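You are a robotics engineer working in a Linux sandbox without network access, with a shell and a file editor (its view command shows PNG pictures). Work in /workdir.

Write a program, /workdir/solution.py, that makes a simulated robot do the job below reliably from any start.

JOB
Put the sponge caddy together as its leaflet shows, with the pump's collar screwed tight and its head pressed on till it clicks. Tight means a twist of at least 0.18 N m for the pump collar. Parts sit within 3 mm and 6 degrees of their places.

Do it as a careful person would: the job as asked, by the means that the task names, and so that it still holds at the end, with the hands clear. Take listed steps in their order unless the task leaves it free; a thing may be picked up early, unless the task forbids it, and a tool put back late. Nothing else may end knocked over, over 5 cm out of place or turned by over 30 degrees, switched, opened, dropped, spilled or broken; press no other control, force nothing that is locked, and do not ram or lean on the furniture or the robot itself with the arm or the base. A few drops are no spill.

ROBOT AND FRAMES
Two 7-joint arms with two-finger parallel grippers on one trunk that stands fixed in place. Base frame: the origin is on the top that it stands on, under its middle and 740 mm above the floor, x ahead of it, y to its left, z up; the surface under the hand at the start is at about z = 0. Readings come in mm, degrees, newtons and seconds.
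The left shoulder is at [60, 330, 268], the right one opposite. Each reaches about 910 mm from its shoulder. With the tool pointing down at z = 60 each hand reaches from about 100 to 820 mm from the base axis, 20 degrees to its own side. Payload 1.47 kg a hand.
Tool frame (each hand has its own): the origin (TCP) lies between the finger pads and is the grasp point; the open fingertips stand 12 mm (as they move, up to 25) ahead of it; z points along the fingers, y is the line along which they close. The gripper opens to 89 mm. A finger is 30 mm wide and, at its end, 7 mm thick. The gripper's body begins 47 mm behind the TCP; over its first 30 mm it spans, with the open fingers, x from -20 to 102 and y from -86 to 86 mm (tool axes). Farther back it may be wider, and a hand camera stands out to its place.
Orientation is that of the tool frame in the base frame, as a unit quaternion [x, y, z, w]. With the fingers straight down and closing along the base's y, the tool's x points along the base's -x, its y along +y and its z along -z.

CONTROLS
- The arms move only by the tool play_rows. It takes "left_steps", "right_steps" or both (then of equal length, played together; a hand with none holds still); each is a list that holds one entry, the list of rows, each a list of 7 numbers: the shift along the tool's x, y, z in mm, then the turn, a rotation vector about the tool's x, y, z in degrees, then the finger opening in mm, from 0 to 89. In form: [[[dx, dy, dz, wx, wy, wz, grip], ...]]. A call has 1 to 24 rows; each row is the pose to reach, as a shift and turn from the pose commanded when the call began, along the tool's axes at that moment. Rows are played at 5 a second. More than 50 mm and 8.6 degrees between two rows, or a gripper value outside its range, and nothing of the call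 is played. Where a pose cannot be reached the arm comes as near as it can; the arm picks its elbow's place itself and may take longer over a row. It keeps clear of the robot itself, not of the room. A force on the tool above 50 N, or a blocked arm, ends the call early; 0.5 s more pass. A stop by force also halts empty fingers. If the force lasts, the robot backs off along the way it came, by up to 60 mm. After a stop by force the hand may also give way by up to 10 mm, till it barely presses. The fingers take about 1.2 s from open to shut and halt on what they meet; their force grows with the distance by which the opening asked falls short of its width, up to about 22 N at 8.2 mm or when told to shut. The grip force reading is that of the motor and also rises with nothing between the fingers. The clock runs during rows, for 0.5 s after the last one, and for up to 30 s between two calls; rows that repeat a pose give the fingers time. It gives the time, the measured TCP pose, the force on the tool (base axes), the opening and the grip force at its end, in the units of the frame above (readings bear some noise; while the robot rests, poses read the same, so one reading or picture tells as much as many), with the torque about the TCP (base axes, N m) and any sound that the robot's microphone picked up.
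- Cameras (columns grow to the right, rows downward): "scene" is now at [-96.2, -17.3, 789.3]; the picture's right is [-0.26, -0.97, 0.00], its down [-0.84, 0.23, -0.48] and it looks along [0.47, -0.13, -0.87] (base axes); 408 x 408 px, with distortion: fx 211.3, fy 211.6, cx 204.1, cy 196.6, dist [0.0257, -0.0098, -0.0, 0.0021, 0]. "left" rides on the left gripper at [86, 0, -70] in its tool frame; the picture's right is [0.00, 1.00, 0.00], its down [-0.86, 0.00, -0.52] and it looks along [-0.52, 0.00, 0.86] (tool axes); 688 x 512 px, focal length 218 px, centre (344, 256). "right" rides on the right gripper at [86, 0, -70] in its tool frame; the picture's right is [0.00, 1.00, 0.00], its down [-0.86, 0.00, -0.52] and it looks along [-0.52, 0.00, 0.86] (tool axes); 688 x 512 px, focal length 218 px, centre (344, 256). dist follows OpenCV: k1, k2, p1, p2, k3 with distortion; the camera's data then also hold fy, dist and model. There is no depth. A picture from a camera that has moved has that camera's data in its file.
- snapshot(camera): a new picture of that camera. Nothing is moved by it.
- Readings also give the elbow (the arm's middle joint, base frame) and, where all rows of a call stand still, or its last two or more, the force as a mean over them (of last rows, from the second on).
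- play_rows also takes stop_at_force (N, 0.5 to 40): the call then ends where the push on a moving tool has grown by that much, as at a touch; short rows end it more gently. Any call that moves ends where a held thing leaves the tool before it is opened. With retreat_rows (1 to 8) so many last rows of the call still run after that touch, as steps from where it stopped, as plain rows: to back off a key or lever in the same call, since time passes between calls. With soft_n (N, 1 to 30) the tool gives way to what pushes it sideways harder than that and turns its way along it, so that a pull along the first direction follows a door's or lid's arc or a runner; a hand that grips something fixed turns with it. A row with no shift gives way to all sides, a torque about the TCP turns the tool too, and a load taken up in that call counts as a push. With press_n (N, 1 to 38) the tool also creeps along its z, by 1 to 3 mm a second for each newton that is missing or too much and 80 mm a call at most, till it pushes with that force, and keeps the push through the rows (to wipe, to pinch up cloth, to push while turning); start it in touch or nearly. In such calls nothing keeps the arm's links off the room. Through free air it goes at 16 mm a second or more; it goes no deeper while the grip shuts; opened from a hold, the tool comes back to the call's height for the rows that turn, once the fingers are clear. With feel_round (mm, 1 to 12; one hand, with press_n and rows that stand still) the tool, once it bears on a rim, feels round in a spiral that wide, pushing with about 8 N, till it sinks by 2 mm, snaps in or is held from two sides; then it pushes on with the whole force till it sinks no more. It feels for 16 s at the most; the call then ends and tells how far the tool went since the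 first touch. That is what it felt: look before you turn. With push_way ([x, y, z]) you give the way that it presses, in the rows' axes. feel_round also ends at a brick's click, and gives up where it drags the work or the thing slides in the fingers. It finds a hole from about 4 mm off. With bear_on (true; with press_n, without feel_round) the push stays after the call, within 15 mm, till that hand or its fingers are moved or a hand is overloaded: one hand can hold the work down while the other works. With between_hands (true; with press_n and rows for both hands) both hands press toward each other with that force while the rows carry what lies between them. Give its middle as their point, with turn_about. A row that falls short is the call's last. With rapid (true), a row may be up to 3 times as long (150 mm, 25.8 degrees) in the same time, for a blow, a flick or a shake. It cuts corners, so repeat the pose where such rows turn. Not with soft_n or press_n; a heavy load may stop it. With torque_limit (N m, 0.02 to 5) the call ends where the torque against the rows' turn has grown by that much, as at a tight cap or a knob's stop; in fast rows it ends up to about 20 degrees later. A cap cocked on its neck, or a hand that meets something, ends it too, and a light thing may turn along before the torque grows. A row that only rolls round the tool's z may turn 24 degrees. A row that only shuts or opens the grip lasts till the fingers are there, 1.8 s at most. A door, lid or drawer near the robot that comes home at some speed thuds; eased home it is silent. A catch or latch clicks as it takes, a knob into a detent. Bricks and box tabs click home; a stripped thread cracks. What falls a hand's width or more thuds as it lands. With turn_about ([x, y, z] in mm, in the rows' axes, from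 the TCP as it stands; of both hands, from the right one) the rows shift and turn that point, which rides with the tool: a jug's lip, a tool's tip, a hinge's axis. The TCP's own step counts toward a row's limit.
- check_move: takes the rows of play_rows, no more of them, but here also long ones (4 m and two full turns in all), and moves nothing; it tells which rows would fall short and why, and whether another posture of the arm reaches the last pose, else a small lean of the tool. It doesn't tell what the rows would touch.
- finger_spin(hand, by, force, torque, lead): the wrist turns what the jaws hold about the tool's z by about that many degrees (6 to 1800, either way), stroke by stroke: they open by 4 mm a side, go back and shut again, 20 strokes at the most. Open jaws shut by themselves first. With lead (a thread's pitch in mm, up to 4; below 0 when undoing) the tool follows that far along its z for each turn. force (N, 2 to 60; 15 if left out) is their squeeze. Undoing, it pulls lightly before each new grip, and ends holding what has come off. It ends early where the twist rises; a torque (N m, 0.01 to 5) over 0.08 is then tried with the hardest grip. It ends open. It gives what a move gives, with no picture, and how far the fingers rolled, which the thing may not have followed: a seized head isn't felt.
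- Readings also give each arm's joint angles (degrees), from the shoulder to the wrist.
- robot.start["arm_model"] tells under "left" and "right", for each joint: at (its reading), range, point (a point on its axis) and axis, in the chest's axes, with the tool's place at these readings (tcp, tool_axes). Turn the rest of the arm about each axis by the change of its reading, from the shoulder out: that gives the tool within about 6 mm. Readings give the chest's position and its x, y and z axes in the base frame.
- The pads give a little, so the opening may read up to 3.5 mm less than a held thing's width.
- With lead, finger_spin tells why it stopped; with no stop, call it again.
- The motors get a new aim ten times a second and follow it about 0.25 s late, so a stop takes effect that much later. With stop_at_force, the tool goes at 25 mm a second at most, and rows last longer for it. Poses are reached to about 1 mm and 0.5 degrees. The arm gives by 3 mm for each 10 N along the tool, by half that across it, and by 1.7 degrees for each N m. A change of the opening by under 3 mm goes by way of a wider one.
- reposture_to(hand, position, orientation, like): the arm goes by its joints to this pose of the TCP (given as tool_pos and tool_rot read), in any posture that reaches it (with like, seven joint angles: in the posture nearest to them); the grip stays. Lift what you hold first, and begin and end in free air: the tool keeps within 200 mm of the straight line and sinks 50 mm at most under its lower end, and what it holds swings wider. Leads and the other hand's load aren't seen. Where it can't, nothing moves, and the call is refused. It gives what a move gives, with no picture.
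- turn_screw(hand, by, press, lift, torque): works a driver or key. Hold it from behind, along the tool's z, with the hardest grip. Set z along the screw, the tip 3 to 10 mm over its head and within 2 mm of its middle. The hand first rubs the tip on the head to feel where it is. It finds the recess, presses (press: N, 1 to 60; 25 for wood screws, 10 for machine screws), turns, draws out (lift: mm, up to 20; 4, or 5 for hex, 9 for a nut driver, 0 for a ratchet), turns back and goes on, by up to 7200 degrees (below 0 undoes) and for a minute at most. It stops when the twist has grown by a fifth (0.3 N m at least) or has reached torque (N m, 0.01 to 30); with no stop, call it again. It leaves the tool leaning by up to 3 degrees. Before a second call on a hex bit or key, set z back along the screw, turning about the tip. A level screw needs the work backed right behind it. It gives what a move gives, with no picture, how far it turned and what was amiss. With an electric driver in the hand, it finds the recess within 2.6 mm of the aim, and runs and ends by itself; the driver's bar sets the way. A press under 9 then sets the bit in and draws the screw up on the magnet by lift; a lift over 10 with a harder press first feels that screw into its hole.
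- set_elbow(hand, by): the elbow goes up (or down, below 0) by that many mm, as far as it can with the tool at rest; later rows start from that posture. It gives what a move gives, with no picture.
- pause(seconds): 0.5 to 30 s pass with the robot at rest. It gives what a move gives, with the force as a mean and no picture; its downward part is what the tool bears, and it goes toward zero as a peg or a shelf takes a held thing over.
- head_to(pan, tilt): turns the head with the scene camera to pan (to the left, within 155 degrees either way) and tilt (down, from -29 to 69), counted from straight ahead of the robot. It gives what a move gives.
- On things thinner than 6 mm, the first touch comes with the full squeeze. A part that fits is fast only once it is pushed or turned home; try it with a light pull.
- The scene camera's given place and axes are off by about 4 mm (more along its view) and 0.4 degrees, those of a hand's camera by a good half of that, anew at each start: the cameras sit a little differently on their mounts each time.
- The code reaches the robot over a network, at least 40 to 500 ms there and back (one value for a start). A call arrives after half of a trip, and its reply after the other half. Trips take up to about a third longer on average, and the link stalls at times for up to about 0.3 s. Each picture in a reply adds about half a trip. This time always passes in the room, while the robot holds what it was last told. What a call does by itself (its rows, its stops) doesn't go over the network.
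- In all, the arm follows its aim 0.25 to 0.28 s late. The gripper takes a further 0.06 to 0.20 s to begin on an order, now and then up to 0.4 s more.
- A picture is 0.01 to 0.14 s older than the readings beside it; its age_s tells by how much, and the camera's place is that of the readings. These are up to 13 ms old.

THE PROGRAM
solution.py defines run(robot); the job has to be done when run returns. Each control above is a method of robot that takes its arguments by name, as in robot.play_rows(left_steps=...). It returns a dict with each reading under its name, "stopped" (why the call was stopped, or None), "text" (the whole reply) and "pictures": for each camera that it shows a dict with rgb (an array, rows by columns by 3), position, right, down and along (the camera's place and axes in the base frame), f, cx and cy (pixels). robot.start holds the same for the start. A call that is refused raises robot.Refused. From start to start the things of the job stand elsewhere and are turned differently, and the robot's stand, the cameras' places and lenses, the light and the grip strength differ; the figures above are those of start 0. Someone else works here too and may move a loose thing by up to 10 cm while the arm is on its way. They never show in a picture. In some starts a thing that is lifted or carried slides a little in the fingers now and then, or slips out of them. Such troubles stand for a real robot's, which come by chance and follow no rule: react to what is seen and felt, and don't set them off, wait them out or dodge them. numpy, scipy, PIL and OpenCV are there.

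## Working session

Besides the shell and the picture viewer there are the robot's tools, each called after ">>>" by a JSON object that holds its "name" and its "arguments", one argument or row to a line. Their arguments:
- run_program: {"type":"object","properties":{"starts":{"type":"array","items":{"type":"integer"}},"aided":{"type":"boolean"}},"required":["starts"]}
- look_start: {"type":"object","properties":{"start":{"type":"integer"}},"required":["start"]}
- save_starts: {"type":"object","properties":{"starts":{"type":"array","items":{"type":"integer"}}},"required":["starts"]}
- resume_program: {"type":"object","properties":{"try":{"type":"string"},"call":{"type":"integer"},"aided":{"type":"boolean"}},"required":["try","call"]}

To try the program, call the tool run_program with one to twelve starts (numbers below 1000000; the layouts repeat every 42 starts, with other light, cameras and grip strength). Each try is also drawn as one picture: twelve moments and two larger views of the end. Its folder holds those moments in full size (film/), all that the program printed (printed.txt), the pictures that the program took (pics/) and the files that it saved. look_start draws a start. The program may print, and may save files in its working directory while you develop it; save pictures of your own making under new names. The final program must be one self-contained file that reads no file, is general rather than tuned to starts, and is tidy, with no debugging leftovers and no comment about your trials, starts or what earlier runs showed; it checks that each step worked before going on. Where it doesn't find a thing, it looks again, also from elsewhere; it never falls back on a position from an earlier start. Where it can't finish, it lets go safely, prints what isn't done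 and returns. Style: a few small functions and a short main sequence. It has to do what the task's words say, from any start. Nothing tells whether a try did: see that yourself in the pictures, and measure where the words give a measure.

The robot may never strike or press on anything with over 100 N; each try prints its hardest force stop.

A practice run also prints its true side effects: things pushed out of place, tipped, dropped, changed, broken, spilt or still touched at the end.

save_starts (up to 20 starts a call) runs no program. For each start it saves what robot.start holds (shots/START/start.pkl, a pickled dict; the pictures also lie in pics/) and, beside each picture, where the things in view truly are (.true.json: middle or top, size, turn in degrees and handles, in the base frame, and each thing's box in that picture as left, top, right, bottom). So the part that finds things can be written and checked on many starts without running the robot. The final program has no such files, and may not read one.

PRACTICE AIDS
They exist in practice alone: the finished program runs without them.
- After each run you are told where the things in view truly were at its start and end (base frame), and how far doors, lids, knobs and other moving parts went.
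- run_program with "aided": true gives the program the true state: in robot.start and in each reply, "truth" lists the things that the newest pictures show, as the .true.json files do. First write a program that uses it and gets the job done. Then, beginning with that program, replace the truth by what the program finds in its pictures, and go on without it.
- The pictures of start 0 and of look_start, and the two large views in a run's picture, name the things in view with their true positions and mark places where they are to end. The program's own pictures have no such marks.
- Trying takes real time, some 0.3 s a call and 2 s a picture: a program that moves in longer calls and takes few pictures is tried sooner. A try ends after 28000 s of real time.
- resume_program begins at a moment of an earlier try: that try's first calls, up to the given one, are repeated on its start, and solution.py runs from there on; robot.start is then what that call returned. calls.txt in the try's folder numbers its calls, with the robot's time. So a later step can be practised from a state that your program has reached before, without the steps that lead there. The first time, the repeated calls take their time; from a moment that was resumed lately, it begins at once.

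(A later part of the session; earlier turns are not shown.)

```bash
cd /workdir; cat dev/s0_head.py dev/s1_shapes.py
```

```text
"""Puts the sponge caddy together in the order of its leaflet.

The hand cameras find the parts by matching edge and colour models. Every move is checked against a
height map of the table before it is made. Each part is looked at again before it is gripped, in the
fingers, and in its place. Lengths are in mm and angles in degrees; a pose is a 4 x 4 matrix.
"""
from dataclasses import dataclass
from functools import cache, cached_property
from itertools import product

import cv2
import numpy as np
from scipy import ndimage
from scipy.spatial.transform import Rotation

UP = np.array([0.0, 0.0, 1.0])
CHANCE = np.random.default_rng(0)


class Failed(Exception):
    """A step did not work."""


class Missing(Failed):
    """A thing has to be looked for."""

    def __init__(self, thing, why):
        super().__init__(f"the {thing.name} {why}")
        thing.lost = True


# ---------------------------------------------------------------- poses

def pose(xyz=(0, 0, 0), yaw=0.0, rot=None):
    """One pose, or many if the arguments are arrays."""
    rot = spin(UP, yaw) if rot is None else rot
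    out = np.zeros(np.broadcast_shapes(np.shape(xyz)[:-1], np.shape(rot)[:-2]) + (4, 4))
    out[..., :3, :3], out[..., :3, 3], out[..., 3, 3] = rot, xyz, 1
    return out


def spin(axis, angle):
    """The rotation about a unit axis, for one angle or an array of them."""
    k = np.cross(np.eye(3), axis)
    a = np.radians(angle)[..., None, None]
    return np.eye(3) + np.sin(a) * k + (1 - np.cos(a)) * (k @ k)


def rotation(vector):
    vector = np.asarray(vector, float)
    return Rotation.from_rotvec(vector.reshape(-1, 3), degrees=True).as_matrix().reshape(vector.shape + (3,))


def rotvec(matrix):
    return Rotation.from_matrix(matrix).as_rotvec(degrees=True)


def tidy(matrix):
    """The rotation nearest to a matrix with rounded entries."""
    return Rotation.from_matrix(matrix).as_matrix()


def aligning(goal, way):
    """The least rotation that turns one direction into the goal."""
    return Rotation.align_vectors([goal], [way])[0].as_matrix()


def inv(frame):
    return np.linalg.inv(frame)


def apply(frame, points):
    return np.atleast_2d(points) @ np.swapaxes(frame[..., :3, :3], -1, -2) + frame[..., None, :3, 3]


def shifted(frame, by):
    return pose(by) @ frame


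def nudged(frame, steps, basis):
    """The frame shifted and turned by steps (..., 6) along and about the axes of the pose basis."""
    return basis @ pose(steps[..., :3], rot=rotation(steps[..., 3:])) @ inv(basis) @ frame


def apart(first, second):
    """The distance and the angle between two poses."""
    return norm(first[:3, 3] - second[:3, 3]), norm(rotvec(first[:3, :3].T @ second[:3, :3]))


def downward(yaw, tilt=0.0):
    """The tool pointing down with its camera toward yaw, then its fingers tilted toward the camera's side."""
    return spin(UP, yaw) @ np.diag([1.0, -1, -1]) @ spin((0, 1, 0), tilt)


def yaw_of(frame):
    return np.degrees(np.arctan2(frame[..., 1, 0] - frame[..., 0, 1], frame[..., 0, 0] + frame[..., 1, 1]))


def wrap(angle, period=360):
    return (angle + period / 2) % period - period / 2


def norm(vectors):
    return np.linalg.norm(vectors, axis=-1)


def unit(vectors):
    return vectors / np.maximum(norm(vectors), 1e-9)[..., None]


def lattice(*axes):
    return np.stack(np.meshgrid(*axes, indexing="ij"), -1).reshape(-1, len(axes)).astype(float)


def span(reach, step):
    count = int(round(reach / step))
    return step * np.arange(-count, count + 1)



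def divide(low, high, step):
    count = max(1, int(round((high - low) / step)))
    return low + (np.arange(count) + 0.5) * (high - low) / count


def thinned(points, step):
    """The first point in each cube of this size."""
    return points[np.unique(np.floor(points / step) @ (1e8, 1e4, 1), return_index=True)[1]]


def some(points, count):
    """So many of the points, evenly picked."""
    return points[((np.arange(count) + 0.5) * len(points) / count).astype(int)]


# ---------------------------------------------------------------- shapes

@dataclass
class Box:
    x: tuple
    y: tuple
    z: tuple

    def corners(self):
        return lattice(self.x, self.y, self.z)

    def holds(self, points):
        low, high = np.transpose([self.x, self.y, self.z])
        return np.all((points > low) & (points < high), -1)

    def skin(self, step):
        limits = [self.x, self.y, self.z]
        points = lattice(*[np.linspace(low, high, int(np.ceil((high - low) / step)) + 1) for low, high in limits])
        return points[~self.holds(points)]

    def creases(self, step):
        limits = [self.x, self.y, self.z]
        for axis, way in enumerate(np.eye(3)):
            along = divide(*limits[axis], step)
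            for corner in lattice(*[(0,) if k == axis else limits[k] for k in range(3)]):
                yield corner + along[:, None] * way, np.tile(way, (len(along), 1))

    def contours(self, eye, step):
        return ()


class Turned:
    """A turned body: an outline of (radius, height) pairs round the z axis of its frame."""

    def __init__(self, outline, frame=np.eye(4)):
        self.outline, self.frame = np.array(outline, float), frame

    def corners(self):
        radius, heights = self.outline[:, 0].max(), self.outline[:, 1]
        return apply(self.frame, lattice((-radius, radius), (-radius, radius), (heights.min(), heights.max())))

    def holds(self, points):
        local = apply(inv(self.frame), points)
        radius, height = np.hypot(local[..., 0], local[..., 1]), local[..., 2]
        inside = np.zeros(radius.shape, bool)
        for (r0, z0), (r1, z1) in zip(self.outline, np.roll(self.outline, -1, 0)):
            if z0 != z1:
                inside ^= ((z0 > height) != (z1 > height)) & (radius < r0 + (height - z0) * (r1 - r0) / (z1 - z0))
        return inside

    def creases(self, step):
        ways = unit(np.roll(self.outline, -1, 0) - self.outline)
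        for (radius, height), bend in zip(self.outline, np.sum(ways * np.roll(ways, 1, 0), 1)):
            if radius > 0 and bend < 0.8:
                a = divide(0, 2 * np.pi, min(step / radius, 0.4))
                ring = np.column_stack([radius * np.cos(a), radius * np.sin(a), np.full(len(a), height)])
                yield apply(self.frame, ring), unit(np.cross(UP, ring)) @ self.frame[:3, :3].T

    def contours(self, eye, step):
        """Where the sight lines from the eye graze the outside."""
        eye = apply(inv(self.frame), eye)[0]
        for start, end in zip(self.outline, self.outline[1:]):
            way = unit(end - start)
            if way[1] > 0.1:
                radius, height = (start + divide(0, norm(end - start), step)[:, None] * way).T
                cos = (start[0] + way[0] / way[1] * (eye[2] - start[1])) / max(np.hypot(*eye[:2]), 1e-6)
                for side in (-1, 1) if abs(cos) < 0.97 else ():
                    a = np.arctan2(eye[1], eye[0]) + side * np.arccos(cos)
                    out = np.array([np.cos(a), np.sin(a), 0])
                    yield (apply(self.frame, radius[:, None] * out + height[:, None] * UP),
                           np.tile(self.frame[:3, :3] @ (way[0] * out + way[1] * UP), (len(radius), 1)))


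def joined(pieces):
    pieces = list(pieces) or [(np.zeros((0, 3)), np.zeros((0, 3)))]
    return np.vstack([piece[0] for piece in pieces]), np.vstack([piece[1] for piece in pieces])


def rod(start, end, radius):
    way = np.subtract(end, start, dtype=float)
    return Turned([(0, 0), (radius, 0), (radius, norm(way)), (0, norm(way))], pose(start, rot=aligning(way, UP)))


def tube(x, y, inner, outer, z):
    return Turned([(inner, z[0]), (outer, z[0]), (outer, z[1]), (inner, z[1])], pose((x, y, 0)))


class Shape:
    """A rigid thing made of solids. It looks the same after a turn by period about z (0: after any).

    Its first paint is the one at the point mark. When it has fallen over, one of the directions lies is up."""

    def __init__(self, paints, solids, period=360, mark=None, lies=()):
        self.paints, self.solids, self.period, self.lies = tuple(paints.split()), solids, period, lies
        corners = np.vstack([solid.corners() for solid in solids])
        self.low, self.high = corners.min(0), corners.max(0)
        self.middle, self.size = (self.low + self.high) / 2, self.high - self.low
        self.mark = self.middle if mark is None else np.array(mark, float)
        self.step = np.clip(self.size.max() / 30, 2, 4)
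        self.sketched = {}

    def twin(self, frame, like):
        """Of the poses that look the same as this one, the one nearest to like."""
        turn = yaw_of(inv(frame) @ like)
        return frame @ pose(yaw=turn - wrap(turn, self.period) if self.period else turn)

    def twins(self, frame):
        """Poses that look the same as this one; of a round thing on its side, one has a level y axis."""
        first = np.degrees(np.arctan2(frame[2, 1], frame[2, 0])) if not self.period and frame[2, 2] < 0.99 else 0
        return frame @ pose(yaw=first + np.arange(0, 360, self.period or 15))

    def holds(self, points):
        return np.any([solid.holds(points) for solid in self.solids], 0)

    @cached_property
    def cells(self):
        """Which cubic millimetres are filled, with an empty border."""
        cells = np.zeros(np.ceil(self.size).astype(int) + 2, bool)
        for solid in self.solids:
            corners = solid.corners() - self.low + 1
            block = tuple(slice(int(a), int(np.ceil(b))) for a, b in zip(corners.min(0), corners.max(0)))
            cells[block] |= solid.holds(np.moveaxis(np.mgrid[block], 0, -1) + self.low - 0.499)
        return cells

    @cached_property
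    def core(self):
        return ndimage.minimum_filter(self.cells, 3)

    @cached_property
    def filling(self):
        return np.argwhere(self.cells) + self.low - 0.5

    @cached_property
    def skin(self):
        return thinned(np.argwhere(self.cells & ~self.core) + self.low - 0.5, 1.4)

    @cached_property
    def hull(self):
        """A few points that stand for the whole thing when it is checked against obstacles."""
        return thinned(np.vstack([self.creases[0], self.skin]), np.clip(self.size.max() / 12, 6, 12))

    @cached_property
    def creases(self):
        """Points on the sharp edges and the edges' directions there."""
        points, ways = joined(crease for solid in self.solids for crease in solid.creases(self.step))
        first = np.where(np.abs(ways[:, 2:]) > 0.9, (1.0, 0, 0), unit(np.cross(ways, UP)))
        second = np.cross(ways, first)
        around = np.radians(np.arange(15, 360, 30))
        filled = sum(self.holds(points + 0.3 * (np.cos(a) * first + np.sin(a) * second)) * 1 for a in around)
        sharp = (filled > 0) & (filled < 12) & (filled != 6)
        return points[sharp], ways[sharp]

    @cached_property
    def rests(self):
        """The poses in which the thing can be on a table, upright first."""
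        points = np.vstack([self.creases[0], self.skin])
        return [pose((0, 0, -min(points @ up)), rot=aligning(UP, up)) for up in unit(np.array([UP, *self.lies]))]

    def edges(self, eye):
        """The edge points that can be seen from the eye (in the shape's frame), and their directions."""
        points, ways = joined([self.creases, *(line for solid in self.solids for line in solid.contours(eye, self.step))])
        seen = ~self.hides(points, eye)
        return points[seen], ways[seen]

    def hides(self, points, eye):
        """Whether the shape lies between each point and the eye."""
        ways = unit(eye - points) + 1e-9
        cuts = np.sort([(self.low - points) / ways, (self.high - points) / ways], 0)
        near, far = np.maximum(cuts[0].max(1), 0.5), np.minimum(cuts[1].min(1), norm(eye - points))
        hidden = near < far
        if hidden.any():
            along = np.linspace(near[hidden], far[hidden], int((far - near).max()) + 2).T
            samples = points[hidden, None] + along[..., None] * ways[hidden, None]
            index = tuple(np.moveaxis((samples - self.low + 1).astype(int), -1, 0))
            deep = self.core[index].any(1)
            unsure = self.cells[index] & ~deep[:, None]
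            unsure[unsure] = self.holds(samples[unsure])
            hidden[hidden] = deep | unsure.any(1)
        return hidden

    def sketch(self, direction):
        """How it looks from one of DIRECTIONS: points on edges, a step along them, inside and just outside."""
        if direction not in self.sketched:
            eye = self.middle + 300 * DIRECTIONS[direction]
            points, ways = self.edges(eye)
            aside = 4 * unit(np.cross(ways, eye - points))
            beside = np.vstack([points + aside, points - aside])
            outside = beside[~self.hides(2 * beside - eye, eye)]
            self.sketched[direction] = np.vstack([some(points, EDGES), some(points + ways, EDGES),
                                                  some(self.filling, PATCHES), some(outside, PATCHES)], dtype="f4")
        return self.sketched[direction]


EDGES, PATCHES = 64, 28
SIDE, TOP = (1, 0, 0), (0, 0, -1)
DIRECTIONS = unit(Box((-1, 1), (-1, 1), (-1, 1)).skin(0.4))

BASE = Shape("cream", [
    Box((-114, 114), (-50.5, 50.5), (0, 5)),
    *[Box(x, (-50.5, 50.5), (5, 54)) for x in ((-49, -43.2), (43.2, 49))],
    *[Box(x, (-50.5, 36), (5, 21.5)) for x in ((-43.2, -39.4), (39.4, 43.2))],
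    *[Box(x, y, (low, 54)) for x in ((-43.2, 19.3), (24.7, 43.2)) for y, low in (((36, 50.5), 5), ((-50.5, -36), 21.5))],
    Box((19.3, 24.7), (41.3, 50.5), (5, 54)), Box((19.3, 24.7), (-50.5, -41.3), (21.5, 54)),
    Box((19.3, 24.7), (36, 41.3), (5, 25)), Box((19.3, 24.7), (-41.3, -36), (21.5, 25)),
    *[Turned([(0, 5), (31.2, 5), (31.2, 34.5), (27, 34.5), (27, 8), (0, 8)], pose((x, 0, 0))) for x in (-81.5, 81.5)],
    *[tube(x, 40.6, 4.7, 8.3, (5, 36)) for x in (-98, 98)]])
PAN = Shape("slate", [
    Box((-38.3, 38.3), (-28.7, 56.5), (0, 2.5)), Box((-35.5, 35.5), (53.8, 56.5), (2.5, 13.5)),
    *[Box(x, (-28.7, 56.5), (2.5, 13.5)) for x in ((-38.3, -35.5), (35.5, 38.3))],
    Box((-44, 44), (-32.6, -28.7), (0, 21)), Box((-7, 7), (-56.5, -32.6), (0, 19.5))],
    mark=(0, 12, 8), lies=[(0, -0.09, -1)])
GRID = Shape("steel slate", [Box((-42, 42), (-35, 35), (0, 3)), Box((-5, 5), (-11, 11), (3, 32.5))], 180,
             mark=(0, 0, 3), lies=[(0, -0.78, -0.63), (0.62, 0, -0.78)])
DIVIDER = Shape("teal", [Box((-2, 2), (-40, 40), (0, 50))], 180, lies=[SIDE])
FLASK = Shape("amber", [Turned([(0, 0), (26, 0), (26, 86), (22, 92), (13.5, 97), (13.5, 112), (10, 112), (10, 90),
                                (0, 90)])], 0, lies=[SIDE])
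PUMP = Shape("white", [Turned([(0, 0), (2.5, 0), (2.5, 59), (4, 59), (8, 63), (8, 90), (13, 90), (13, 92), (8, 92),
                               (8, 110), (3.5, 110), (3.5, 132), (0, 132)])], 0, mark=(0, 0, 90), lies=[(1, 0, 0.11)])
COLLAR = Shape("black", [Turned([(14, 0), (17, 0), (17, 19), (8.5, 19), (8.5, 16), (14, 16)])], 0, lies=[SIDE, TOP])
HEAD = Shape("black", [Turned([(3.5, 0), (11, 0), (11, 14), (13.2, 14), (13.2, 20.3), (0, 21), (0, 12), (3.5, 12)]),
                       rod((12, 0, 17), (40.5, 0, 17), 3.5)], mark=(0, 0, 12),
             lies=[(-0.25, 0.96, 0.16), (-0.25, -0.96, 0.16), TOP])
POT = Shape("teal", [Turned([(0, 0), (26, 0), (26, 48), (23, 48), (23, 3), (0, 3)])], 0, lies=[SIDE, TOP])
BRUSH = Shape("wood bristle", [Turned([(0, 0), (19.5, 0), (19.5, 25), (20.5, 25), (20.5, 37), (11, 45), (10, 50),
                                       (12, 56), (15.5, 61), (15.5, 73), (13, 77.5), (7, 79.6), (0, 80)])], 0,
              lies=[(1, 0, -0.07)])
RAIL = Shape("teal steel", [*[rod((x, 0, 0), (x, 0, 120), 4) for x in (-98, 98)],
                            *[rod((x * 98, 0, 120), (x * 83, 0, 135), 4) for x in (-1, 1)],
                            rod((-83, 0, 135), (83, 0, 135), 4), rod((-30, 0, 135), (30, 0, 135), 7)], 180,
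             mark=(0, 0, 135), lies=[(0, 1, 0.02)])
RAIL_BLOCK = Shape("wood", [Box((-120, 120), (-30, 30), (0, 34))], 180)
DIVIDER_BLOCK = Shape("wood", [Box((-24, 24), (-30, 30), (0, 22))], 180)
PUMP_STAND = Shape("wood", [Turned([(0, 0), (30, 0), (30, 8), (19.5, 10), (19.5, 100), (9, 100), (9, 8), (0, 8)])], 0)
LEAFLET = Shape("white", [Box((-210, 210), (-2, 2), (0, 302))], lies=[(0, -0.49, 0.87)])
TRAY = Shape("red", [Box((-68, 68), (-50, 50), (0, 22))], 180)


def fingertip(opening):
    """How far the fingertips stand ahead of the grasp point."""
    return np.sqrt(55 ** 2 - (opening / 2 - 8.5) ** 2) - 29.7


def hand_boxes(opening):
    """The fingers, and the rest of the hand, as boxes in the tool frame."""
    half, tip = opening / 2, fingertip(opening)

    def pair(x, y, z):
        return [Box(x, y, z), Box(x, (-y[1], -y[0]), z)]

    return (pair((-15, 15), (half, half + 7), (tip - 39, tip))
            + pair((-10, 10), (half + 7, half + 13), (tip - 40, tip - 9))
            + pair((-16, 16), (half + 2, half + 24), (tip - 58, tip - 39)),
            pair((-16, 16), (max(half - 12, 0), half + 42), (-90, tip - 56))
            + [Box((-22, 22), (-45, 45), (-77, -47)), Box((-40, 40), (-55, 55), (-130, -62))])


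CAMERA_BOX = Box((40, 116), (-23, 23), (-115, -55))
```

```bash
cd /workdir; cat dev/s2_vision.py dev/s3_arm.py
```

```text
# ---------------------------------------------------------------- pictures

FLAT = np.array([1, 1, 0.01, 0.01, 0.01, 1])  # how a thing that stands on the table can move
PAINTS = {  # warmth, greenness and brightness against the table top, each as (middle, spread)
    "cream": ((0.0, 0.06), (0.01, 0.03), (-0.2, 0.7)), "white": ((-0.03, 0.06), (0.0, 0.03), (0.0, 0.45)),
    "mat": ((-0.35, 0.06), (-0.01, 0.025), (-0.5, 0.5)), "slate": ((-0.33, 0.08), (-0.02, 0.03), (-1.3, 0.4)),
    "black": ((-0.3, 0.14), (-0.02, 0.04), (-1.7, 0.45)), "steel": ((-0.1, 0.08), (-0.01, 0.03), (-0.5, 0.5)),
    "wood": ((0.32, 0.08), (0.03, 0.03), (-0.7, 0.6)), "bristle": ((0.25, 0.12), (0.11, 0.05), (-1.2, 0.5)),
    "amber": ((0.95, 0.25), (0.0, 0.09), (-1.1, 0.6)), "teal": ((-1.0, 0.3), (0.43, 0.14), (-1.2, 0.9)),
    "red": ((0.95, 0.3), (-0.45, 0.2), (-1.1, 0.6))}


def shades(rgb):
    red, green, blue = np.moveaxis(np.log(rgb + np.float32(6)), -1, 0)
    return np.stack([red - blue, green - (red + blue) / 2, (red + green + blue) / 3], -1)


def blurred(image, sigma):
    return cv2.GaussianBlur(image, (0, 0), sigma) if sigma else image


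def stated_pose(picture):
    return pose(picture["position"], rot=tidy(np.column_stack([picture["right"], picture["down"], picture["along"]])))


class Camera:
    """A hand camera: its stated place on the tool, the measured error of that place, and its colour cast."""

    def __init__(self, picture, tool):
        self.mount = inv(tool) @ stated_pose(picture)
        self.error = np.zeros(6)
        seen = shades(picture["rgb"][:420:4, ::4]).reshape(-1, 3)
        self.table_shade = np.median(seen[seen[:, 2] > np.percentile(seen[:, 2], 60)], 0)


class View:
    """One picture of a hand camera."""

    def __init__(self, picture, camera, opening):
        self.camera, self.stated, self.opening = camera, stated_pose(picture), opening
        self.focal, self.centre = float(picture["f"]), np.float32([picture["cx"], picture["cy"]]) - 0.5
        self.tool = self.stated @ inv(camera.mount)
        self.rgb = np.asarray(picture["rgb"], np.uint8)
        self.size = self.rgb.shape[1::-1]
        self.kept = {}

    @property
    def frame(self):
        return self.stated @ pose(self.camera.error[:3], rot=rotation(self.camera.error[3:]))

    @property
    def eye(self):
        return self.frame[:3, 3]

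    def pixels(self, local):
        return local[..., :2] * (self.focal / np.maximum(local[..., 2:], 1)) + self.centre

    def project(self, points):
        return self.pixels(apply(inv(self.frame), points))

    def spots(self, local):
        """The flat index of the pixel that shows each point (camera frame); outside ones fall on the border."""
        pixels = (self.pixels(local) + 0.5).astype(np.int32)
        return pixels[..., 1].clip(0, self.size[1] - 1) * self.size[0] + pixels[..., 0].clip(0, self.size[0] - 1)

    def shows(self, points, cover):
        local = apply(inv(self.frame), points)
        return (local[..., 2] > 10) & (local[..., 2] < cover.take(self.spots(local)))

    def read(self, image, pixels):
        flat = pixels.reshape(len(pixels), -1, 2).astype(np.float32)
        out = cv2.remap(image, flat, None, cv2.INTER_CUBIC, borderMode=cv2.BORDER_REPLICATE)
        return out.reshape(pixels.shape[:-1] + image.shape[2:])

    @cached_property
    def smooth(self):
        return blurred(self.rgb.astype(np.float32), 0.6)

    @cached_property
    def own_cover(self):
        """How far the camera can see in each pixel before it meets its own hand or the picture's border."""
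        depth = np.pad(np.full(np.subtract(self.size, 6)[::-1], 9999, np.float32), 3)
        for box in sum(hand_boxes(self.opening), [])[::-1]:
            local = apply(inv(self.frame) @ self.tool, box.skin(10))
            outline = cv2.convexHull(self.pixels(local[local[:, 2] > 5]).astype(np.int32))
            depth = np.minimum(depth, cv2.fillConvexPoly(np.full_like(depth, 9999), outline, local[:, 2].mean()))
        return cv2.erode(depth, np.ones((3, 3)))

    def cover(self, things):
        """The same with these things in the way as well."""
        depth = np.full(self.size[::-1], 9999, np.float32)
        for thing in things:
            local = apply((inv(self.frame) @ thing.pose).astype("f4"), thing.shape.skin.astype("f4"))
            local = local[local[:, 2] > 10]
            np.minimum.at(depth.reshape(-1), self.spots(local), local[:, 2] + np.float32(5))
        return np.minimum(cv2.erode(depth, np.ones((3, 3))), self.own_cover)

    def likeness(self, paints):
        """How well each pixel's colour fits one of the paints, from 0 to 1."""
        if paints not in self.kept:
            shade = shades(self.smooth) - self.camera.table_shade
            shade[..., 0] += 0.16 * shade[..., 2]  # shadows are warmer
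            misfit = np.min([np.square((shade - model[0]) / model[1]).sum(-1)
                             for model in (np.float32(PAINTS[paint]).T for paint in paints)], 0)
            self.kept[paints] = 1 / (1 + np.square(misfit / 4))
        return self.kept[paints]

    def grain(self, blur):
        """The edge at each pixel as a complex number: its clearness, at twice its direction's angle."""
        if blur not in self.kept:
            image = np.log(self.smooth + 15)
            across, down = (cv2.Sobel(image, cv2.CV_32F, *order) / 8 for order in ((1, 0), (0, 1)))
            edge = np.square(down - 1j * across).sum(-1)
            edge /= np.abs(edge) + 0.004
            self.kept[blur] = (1 + blur / 4) * (blurred(edge.real.copy(), blur) + 1j * blurred(edge.imag.copy(), blur))
        return self.kept[blur]


def rate(shape, frames, looks, slack=0.0):
    """How well the looks, each a view with its cover, bear out the shape at each pose, from 0 to 1.

    Edges count if they are within about slack mm. Also gives how many views' worth of the shape were seen."""
    total, worth = np.zeros(len(frames)), np.zeros(len(frames))
    for view, cover in looks:
        placed = (inv(view.frame) @ frames).astype("f4")
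        middles = apply(placed, shape.middle)[:, 0]
        inside = np.flatnonzero(np.all(np.abs(view.pixels(middles) - view.centre) < view.centre + 40, 1))
        for chosen in np.array_split(inside, len(inside) // 2000 + 1) if len(inside) else ():
            toward = -(middles[chosen, None] @ placed[chosen, :3, :3])[:, 0]
            directions, which = np.unique(np.argmax(toward @ DIRECTIONS.T, 1), return_inverse=True)
            local = apply(placed[chosen], np.array([shape.sketch(direction) for direction in directions])[which])
            blur = min(round(slack * view.focal / np.median(norm(middles[inside]))), 4)
            score, share = rate_sketches(view, cover, local, shape.paints, blur)
            total[chosen] += share * score
            worth[chosen] += share
    return total / (worth + 0.1 * np.sqrt(len(looks))), worth


def rate_sketches(view, cover, local, paints, blur):
    spots = view.spots(local)
    seen = (local[..., 2] > 10) & (local[..., 2] < cover.take(spots))

    def mean(values, part):
        return np.sum(values * seen[:, part], 1) / (seen[:, part].sum(1) + 1)

    edges, inside, outside = slice(0, EDGES), slice(-2 * PATCHES, -PATCHES), slice(-PATCHES, None)
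    along = (view.pixels(local[:, EDGES:2 * EDGES]) - view.pixels(local[:, edges])).view(np.complex64)[..., 0]
    agreement = (view.grain(blur).take(spots[:, edges]) * along.conj() / (along + 1e-6)).real
    likeness = view.likeness(paints).take(spots[:, inside.start:])
    colour = mean(likeness[:, :PATCHES], inside) - 0.5 * mean(likeness[:, PATCHES:], outside)
    return 0.65 * mean(agreement, edges) + 0.35 * colour, seen[:, edges].mean(1)


def improve(shape, frames, looks, spread, axes=np.eye(3)):
    """The best pose near any of these, and its rating. Spread: how far to try along and about the axes."""
    for scale in (1, 0.7, 0.5, 0.3, 0.2, 0.1):
        steps = CHANCE.normal(size=(len(frames), max(30, 300 // len(frames)), 6)) * spread * scale
        steps[:, 0] = 0
        basis = pose(apply(frames, shape.middle), rot=axes)
        tried = nudged(frames[:, None], steps, basis)
        scores = rate(shape, tried.reshape(-1, 4, 4), looks, 0.5 * scale * min(*spread[:2], 6))[0].reshape(len(frames), -1)
        best = np.argsort(-scores.max(1))[:max(1, len(frames) * 2 // 3)]
        frames = tried[best, scores[best].argmax(1)]
    scores = rate(shape, frames, looks)[0]
    return frames[scores.argmax()], scores.max()


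def polish(shape, frame, looks):
    """The best pose on the table within a good part of the shape's size from this one, and its rating."""
    level = spin(UP, yaw_of(frame))
    reach = np.abs(level.T @ frame[:3, :3]) @ shape.size / 5
    for scale in (1, 0.5, 0.2):
        frame, score = improve(shape, frame[None], looks, scale * FLAT * (*reach, 0, 0, 8), level)
    return frame, score


def support(shape, frame, looks):
    """How well the looks bear out all the edges that they should show of the shape at this pose, from 0 to 1."""
    total, count = 0, 20
    for view, cover in looks:
        points, ways = visible_edges(shape, frame, view, cover)
        points, ahead = view.project(apply(frame, points)), view.project(apply(frame, points + ways))
        along, (columns, rows) = (ahead - points) @ (1, 1j), (points + 0.5).astype(int).T
        total += np.sum(view.grain(0)[rows, columns] * along.conj() / (along + 1e-6)).real
        count += len(points)
    return total / count


def visible_edges(shape, frame, view, cover):
    points, ways = shape.edges(apply(inv(frame), view.eye)[0])
    seen = view.shows(apply(frame, points), cover)
    return points[seen], ways[seen]


def likely_spots(shape, height, looks, area, free):
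    """The free points at this height over the area where the views show the shape's first paint among edges."""
    radius = np.clip(np.sort(shape.size)[1] / 2, 15, 35)
    points = lattice(*area, [height])
    total, worth = 0, 0.5
    for view, cover in looks:
        blur = radius * view.focal / max(view.eye[2] - height, 100)
        image = (0.3 + blurred(view.likeness(shape.paints[:1]), blur / 3)) * blurred(np.abs(view.grain(0)), blur)
        seen = view.shows(points, cover)
        total, worth = total + seen * np.sqrt(image.take(view.spots(apply(inv(view.frame), points)))), worth + seen
    merit = (free(points) * total / worth).reshape(len(area[0]), -1)
    peaks = np.flatnonzero(merit == ndimage.maximum_filter(merit, int(radius / 2.5)))
    peaks = peaks[np.argsort(-merit.take(peaks))[:round(110 / np.sqrt(shape.size.max()))]]
    around = span(15 + 0.6 * radius, 3.2 + radius / 12)
    return (points[peaks, None] + lattice(around, around, [0])).reshape(-1, 3)


def guesses(shape, rest, looks, area, free):
    """The most promising poses in which the shape lies on the table like this, on ground that is free."""
    mark = apply(rest, shape.mark)[0]
    period = shape.period if abs(rest[2, 2]) > 0.99 else 360
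    yaws = np.arange(0, period or 1, np.clip(1500 / shape.size.max(), 7.5, 20))
    spots = likely_spots(shape, mark[2], looks, area, free)
    frames = (pose(spots[:, None], yaws) @ shifted(rest, -mark)).reshape(-1, 4, 4)
    frames = frames[free(apply(frames, some(shape.filling, 30))).mean(1) > 0.9]
    frames = frames[np.argsort(-rate(shape, frames, looks, 2 + shape.size.max() / 60)[0])[:600]]
    return frames[np.sort(np.unique(np.round(frames[:, :2] / (0.4, 0.4, 0.4, 15)), axis=0, return_index=True)[1])[:24]]


def edge_offsets(view, points, normals, reach):
    """How far along its normal (pixels) the best picture edge lies from each point, and how clear it is."""
    steps = span(reach + 1, 0.25)
    line = view.project(points)[:, None] + steps[:, None] * normals[:, None]
    aside = 0.8 * normals[:, None, ::-1] * (1, -1)
    colours = sum(view.read(view.smooth, line + k * aside) for k in (-1, 0, 1)) / 3
    slope = norm(colours[:, 4:] - colours[:, :-4])
    clear = np.tanh(slope / (0.12 * (colours.mean((1, 2))[:, None] + 25)))
    steps = steps[3:-3]
    peak = (slope[:, 1:-1] >= slope[:, :-2]) & (slope[:, 1:-1] > slope[:, 2:])
    merit = peak * clear[:, 1:-1] * np.exp(-0.5 * (steps / (0.7 * reach)) ** 2)
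    best, rows = merit.argmax(1), np.arange(len(points))
    before, at, after = (slope[rows, best + k] for k in range(3))
    fraction = np.clip(0.5 * (before - after) / np.minimum(before - 2 * at + after, -1e-6), -0.5, 0.5)
    return steps[best] + 0.25 * fraction, (merit[rows, best] > 0) * clear[rows, best + 1]


def pixel_slopes(view, points, normals, basis):
    """How many pixels each point moves along its normal per step along and about the axes of basis."""
    local = apply(inv(view.frame), points)
    slope = np.column_stack([normals, -np.sum(normals * local[:, :2], 1) / local[:, 2]]) * view.focal / local[:, 2:]
    slope = slope @ view.frame[:3, :3].T @ basis[:3, :3]
    return np.hstack([slope, np.radians(np.cross(apply(inv(basis), points), slope))])


MAT = np.array([355.0, 610.0])


def find_mat(views):
    """The pose of the work mat's middle, its x axis pointing away from the robot."""
    best = pose((400, 0, 0))
    for reach, step, turns in ((700, 8, span(88, 4)), (420, 2.5, span(3, 0.4))):
        floor, found = lattice(span(reach, step), span(reach, step), [0]), []
        for frame in best @ pose(yaw=turns):
            points, evidence = apply(frame, floor), 0
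            for view in views:
                mat, table = (view.likeness((paint,)).take(view.spots(apply(inv(view.frame), points)))
                              for paint in ("mat", "cream"))
                evidence = evidence + view.shows(points, view.own_cover) * (mat - 0.5 * table - 0.1)
            sums = cv2.blur(evidence.reshape(len(span(reach, step)), -1), tuple(np.int32(MAT[::-1] / step) | 1),
                            borderType=cv2.BORDER_CONSTANT)
            found.append((sums.max(), frame @ pose(floor[sums.argmax()])))
        score, best = max(found, key=lambda entry: entry[0])
    if score < 0.1:
        raise Failed("the work mat was not found")
    return best


# ---------------------------------------------------------------- arms

# Balls that cover the links: a joint, then twice a joint's axis and how far to go along it.
LINKS = np.array([(1, 1, 85, 2, 0), (1, 1, 85, 2, 80), (1, 1, 70, 2, 150), (1, 1, 0, 2, 220), (3, 3, 25, 4, 0),
                  (3, 3, -22, 4, 0), (3, 3, -68, 4, 0), (3, 3, -68, 4, 60), (5, 3, -68, 4, -230), (5, 3, 0, 4, -230),
                  (5, 3, 0, 4, -170), (5, 5, -20, 4, -115), (5, 5, -35, 4, -60), (5, 5, -40, 4, 0), (5, 5, 20, 4, 0),
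                  (6, 5, 0, 6, -100), (6, 5, 0, 6, -50), (6, 5, 0, 6, 0)])
UPPER_ARM = 4
# Where the search for a posture starts: the elbow's swing and the first two wrist angles.
STANCES = np.array([(0, 0, 60), (35, 0, 60), (-35, 0, 60), (70, 0, 60), (-70, 0, 60), (0, 110, 90), (0, -110, 90),
                    (25, 150, -20), (-25, -150, -20)])


class Chain:
    """The joints of one arm. Postures are arrays (..., 7) of joint angles."""

    def __init__(self, start, hand):
        model = start["arm_model"][hand]
        chest = pose(start["chest position"], rot=tidy(np.transpose(start["chest axes"])))
        self.points, self.axes = apply(chest, model["point"]), unit(model["axis"] @ chest[:3, :3].T)
        self.tool = chest @ pose(model["tcp"], rot=tidy(np.transpose(model["tool_axes"])))
        self.zero, self.limits = np.array(model["at"]), np.transpose(model["range"])
        self.shoulder, self.sense = self.points[1], np.sign(self.axes[0, 2])

    def forward(self, postures):
        """Each joint's point and axis, and the tool's pose."""
        turn, shift = np.eye(3), np.zeros(postures.shape[:-1] + (3,))
        points, axes = [], []
        for point, axis, angle in zip(self.points, self.axes, np.moveaxis(postures - self.zero, -1, 0)):
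            points.append(turn @ point + shift)
            turn = turn @ spin(axis, angle)
            axes.append(turn @ axis)
            shift = points[-1] - turn @ point
        return np.stack(points, -2), np.stack(axes, -2), pose(shift, rot=turn) @ self.tool

    def balls(self, postures):
        """The middles of the balls that cover the links, and the tool's pose."""
        points, axes, tool = self.forward(postures)
        joint, first, first_by, second, second_by = LINKS.T
        return points[..., joint, :] + self.sense * (axes[..., first, :] * first_by[:, None]
                                                     + axes[..., second, :] * second_by[:, None]), tool

    def approach(self, postures, goals, rounds=8, free=np.ones(7)):
        """The postures moved to the goals with the least motion of the free joints, and which got there."""
        for _ in range(rounds):
            points, axes, tool = self.forward(postures)
            turn = goals[:, :3, :3] @ np.swapaxes(tool[:, :3, :3], 1, 2)
            error = np.hstack([(goals - tool)[:, :3, 3] / 500, np.radians(rotvec(turn))])
            slopes = np.concatenate([np.cross(axes, tool[:, None, :3, 3] - points) / 500, axes], 2) * free[:, None]
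            damped = np.swapaxes(slopes, 1, 2) @ slopes + 1e-4 * np.eye(6)
            step = np.degrees(slopes @ np.linalg.solve(damped, error[..., None]))[..., 0]
            postures = postures + step * np.minimum(1, 20 / np.abs(step).max(1, keepdims=True).clip(1e-9))
        return postures, norm(error) < 0.002

    def solve(self, goals, stances):
        """A posture for each goal in its stance, and which got there."""
        reach = goals[:, :3, 3] - 200 * goals[:, :3, 2] - self.shoulder
        postures = np.tile([0.0, 0, 0, 120, 0, 0, 0], (len(goals), 1))
        postures[:, [2, 4, 5]] = stances
        postures[:, 0] = self.sense * np.degrees(np.arctan2(reach[:, 1], reach[:, 0])) - stances[:, 0]
        postures[:, 6] = self.sense * yaw_of(inv(self.forward(postures)[2]) @ goals)
        postures, there = self.approach(postures, goals, 16, np.arange(7) != 2)
        return wrap(postures), there

    def strain(self, postures):
        """How awkward the postures are; without end at or past a joint's limit or with the arm stretched out."""
        slack = np.minimum(postures - self.limits[0], self.limits[1] - postures)
        slack[..., 3] = np.minimum(slack[..., 3] + 3, postures[..., 3] - 25)
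        strain = np.abs(postures) @ (0, 0, 1 / 50, 0, 1 / 80, 0, 1 / 600) + 8 / slack.min(-1).clip(1)
        return np.where(slack.min(-1) > 7, strain, np.inf)


class Arm:
    """One arm, its newest readings and what it holds."""

    def __init__(self, robot, name):
        self.robot, self.name, self.chain = robot, name, Chain(robot.start, name)
        self.load, self.opening, self.parked = None, 89.0, False
        self.note(robot.start)
        self.camera = Camera(robot.start["pictures"][name], self.tool)

    def note(self, reply):
        def reading(key):
            return np.array(reply[f"{self.name}_{key}"])

        self.tool = pose(reading("tool_pos"), rot=Rotation.from_quat(reading("tool_rot")).as_matrix())
        self.posture, self.width = reading("joint angles"), float(reading("gripper_width"))
        self.force, self.torque = reading("contact_force"), reading("wrist_torque")
        self.stopped, self.heard = reply["stopped"], str(reply.get("heard", ""))

    def call(self, control, **arguments):
        before, width = self.tool, self.width
        self.parked = False
        try:
            self.note(getattr(self.robot, control)(**arguments))
        except self.robot.Refused as refusal:
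            raise Failed(f"the {self.name} arm refused a move: {refusal}") from None
        if self.load:
            self.load.carry(self.tool @ inv(before))
            if self.width < width / 2 or "left the tool" in str(self.stopped):
                dropped, self.load = self.load, None
                raise Missing(dropped, "slipped out of the fingers")

    def play(self, path, **options):
        """Plays the tool poses as rows; tells whether they ran to their end."""
        for first in range(0, len(path), 24):
            local = inv(self.tool) @ path[first:first + 24]
            rows = np.column_stack([local[:, :3, 3], rotvec(local[:, :3, :3]), np.full(len(local), self.opening)])
            self.call("play_rows", **{f"{self.name}_steps": [rows.round(3).tolist()]}, **options)
            if self.stopped:
                return False
        return True

    def glide(self, *goals, step=30.0, hold=2, **options):
        """Moves along straight lines through the goals; tells whether nothing stopped it."""
        path = [self.tool]
        for goal in goals:
            last, (distance, angle) = path[-1], apart(path[-1], goal)
            shares = np.linspace(0, 1, int(max(distance / step, angle / 8)) + 2)[1:, None]
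            turns = rotation(shares * rotvec(last[:3, :3].T @ goal[:3, :3]))
            path += list(pose(last[:3, 3] + shares * (goal - last)[:3, 3], rot=last[:3, :3] @ turns))
        return self.play(np.array(path[1:] + path[-1:] * hold), **options)

    def move(self, *goals, **options):
        """A glide that has to get there."""
        if not self.glide(*goals, **options) or apart(self.tool, goals[-1])[0] > 6:
            raise Failed(f"the {self.name} hand did not get where it should: {self.stopped or 'out of reach'}")

    def settle(self, goal):
        """Corrects what a move has left, to a fraction of a millimetre."""
        for _ in range(4):
            distance, angle = apart(self.tool, goal)
            print(f"    settle {distance:.2f} {angle:.2f}", end="")  # dbg
            if distance < 0.25 and angle < 0.15:
                break
            self.move(goal, hold=3)
        print()  # dbg

    def ease(self):
        """Gives way to what presses on the tool."""
        if norm(self.force) > 3:
            self.move(shifted(self.tool, 0.3 * self.force))

    def swing(self, posture):
        """Goes to a posture with all joints turning evenly."""
        goal = self.chain.forward(posture)[2]
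        if np.abs(posture - self.posture).max() < 2:
            return
        self.call("reposture_to", hand=self.name, position=goal[:3, 3].tolist(), like=posture.tolist(),
                  orientation=Rotation.from_matrix(goal[:3, :3]).as_quat().tolist())
        if self.stopped:
            raise Failed(f"the {self.name} arm was stopped: {self.stopped}")

    def grip(self, opening):
        self.opening = float(min(opening, 89))
        self.play(self.tool[None])

    def picture(self):
        return View(self.robot.snapshot(camera=self.name)["pictures"][self.name], self.camera, self.width)
```

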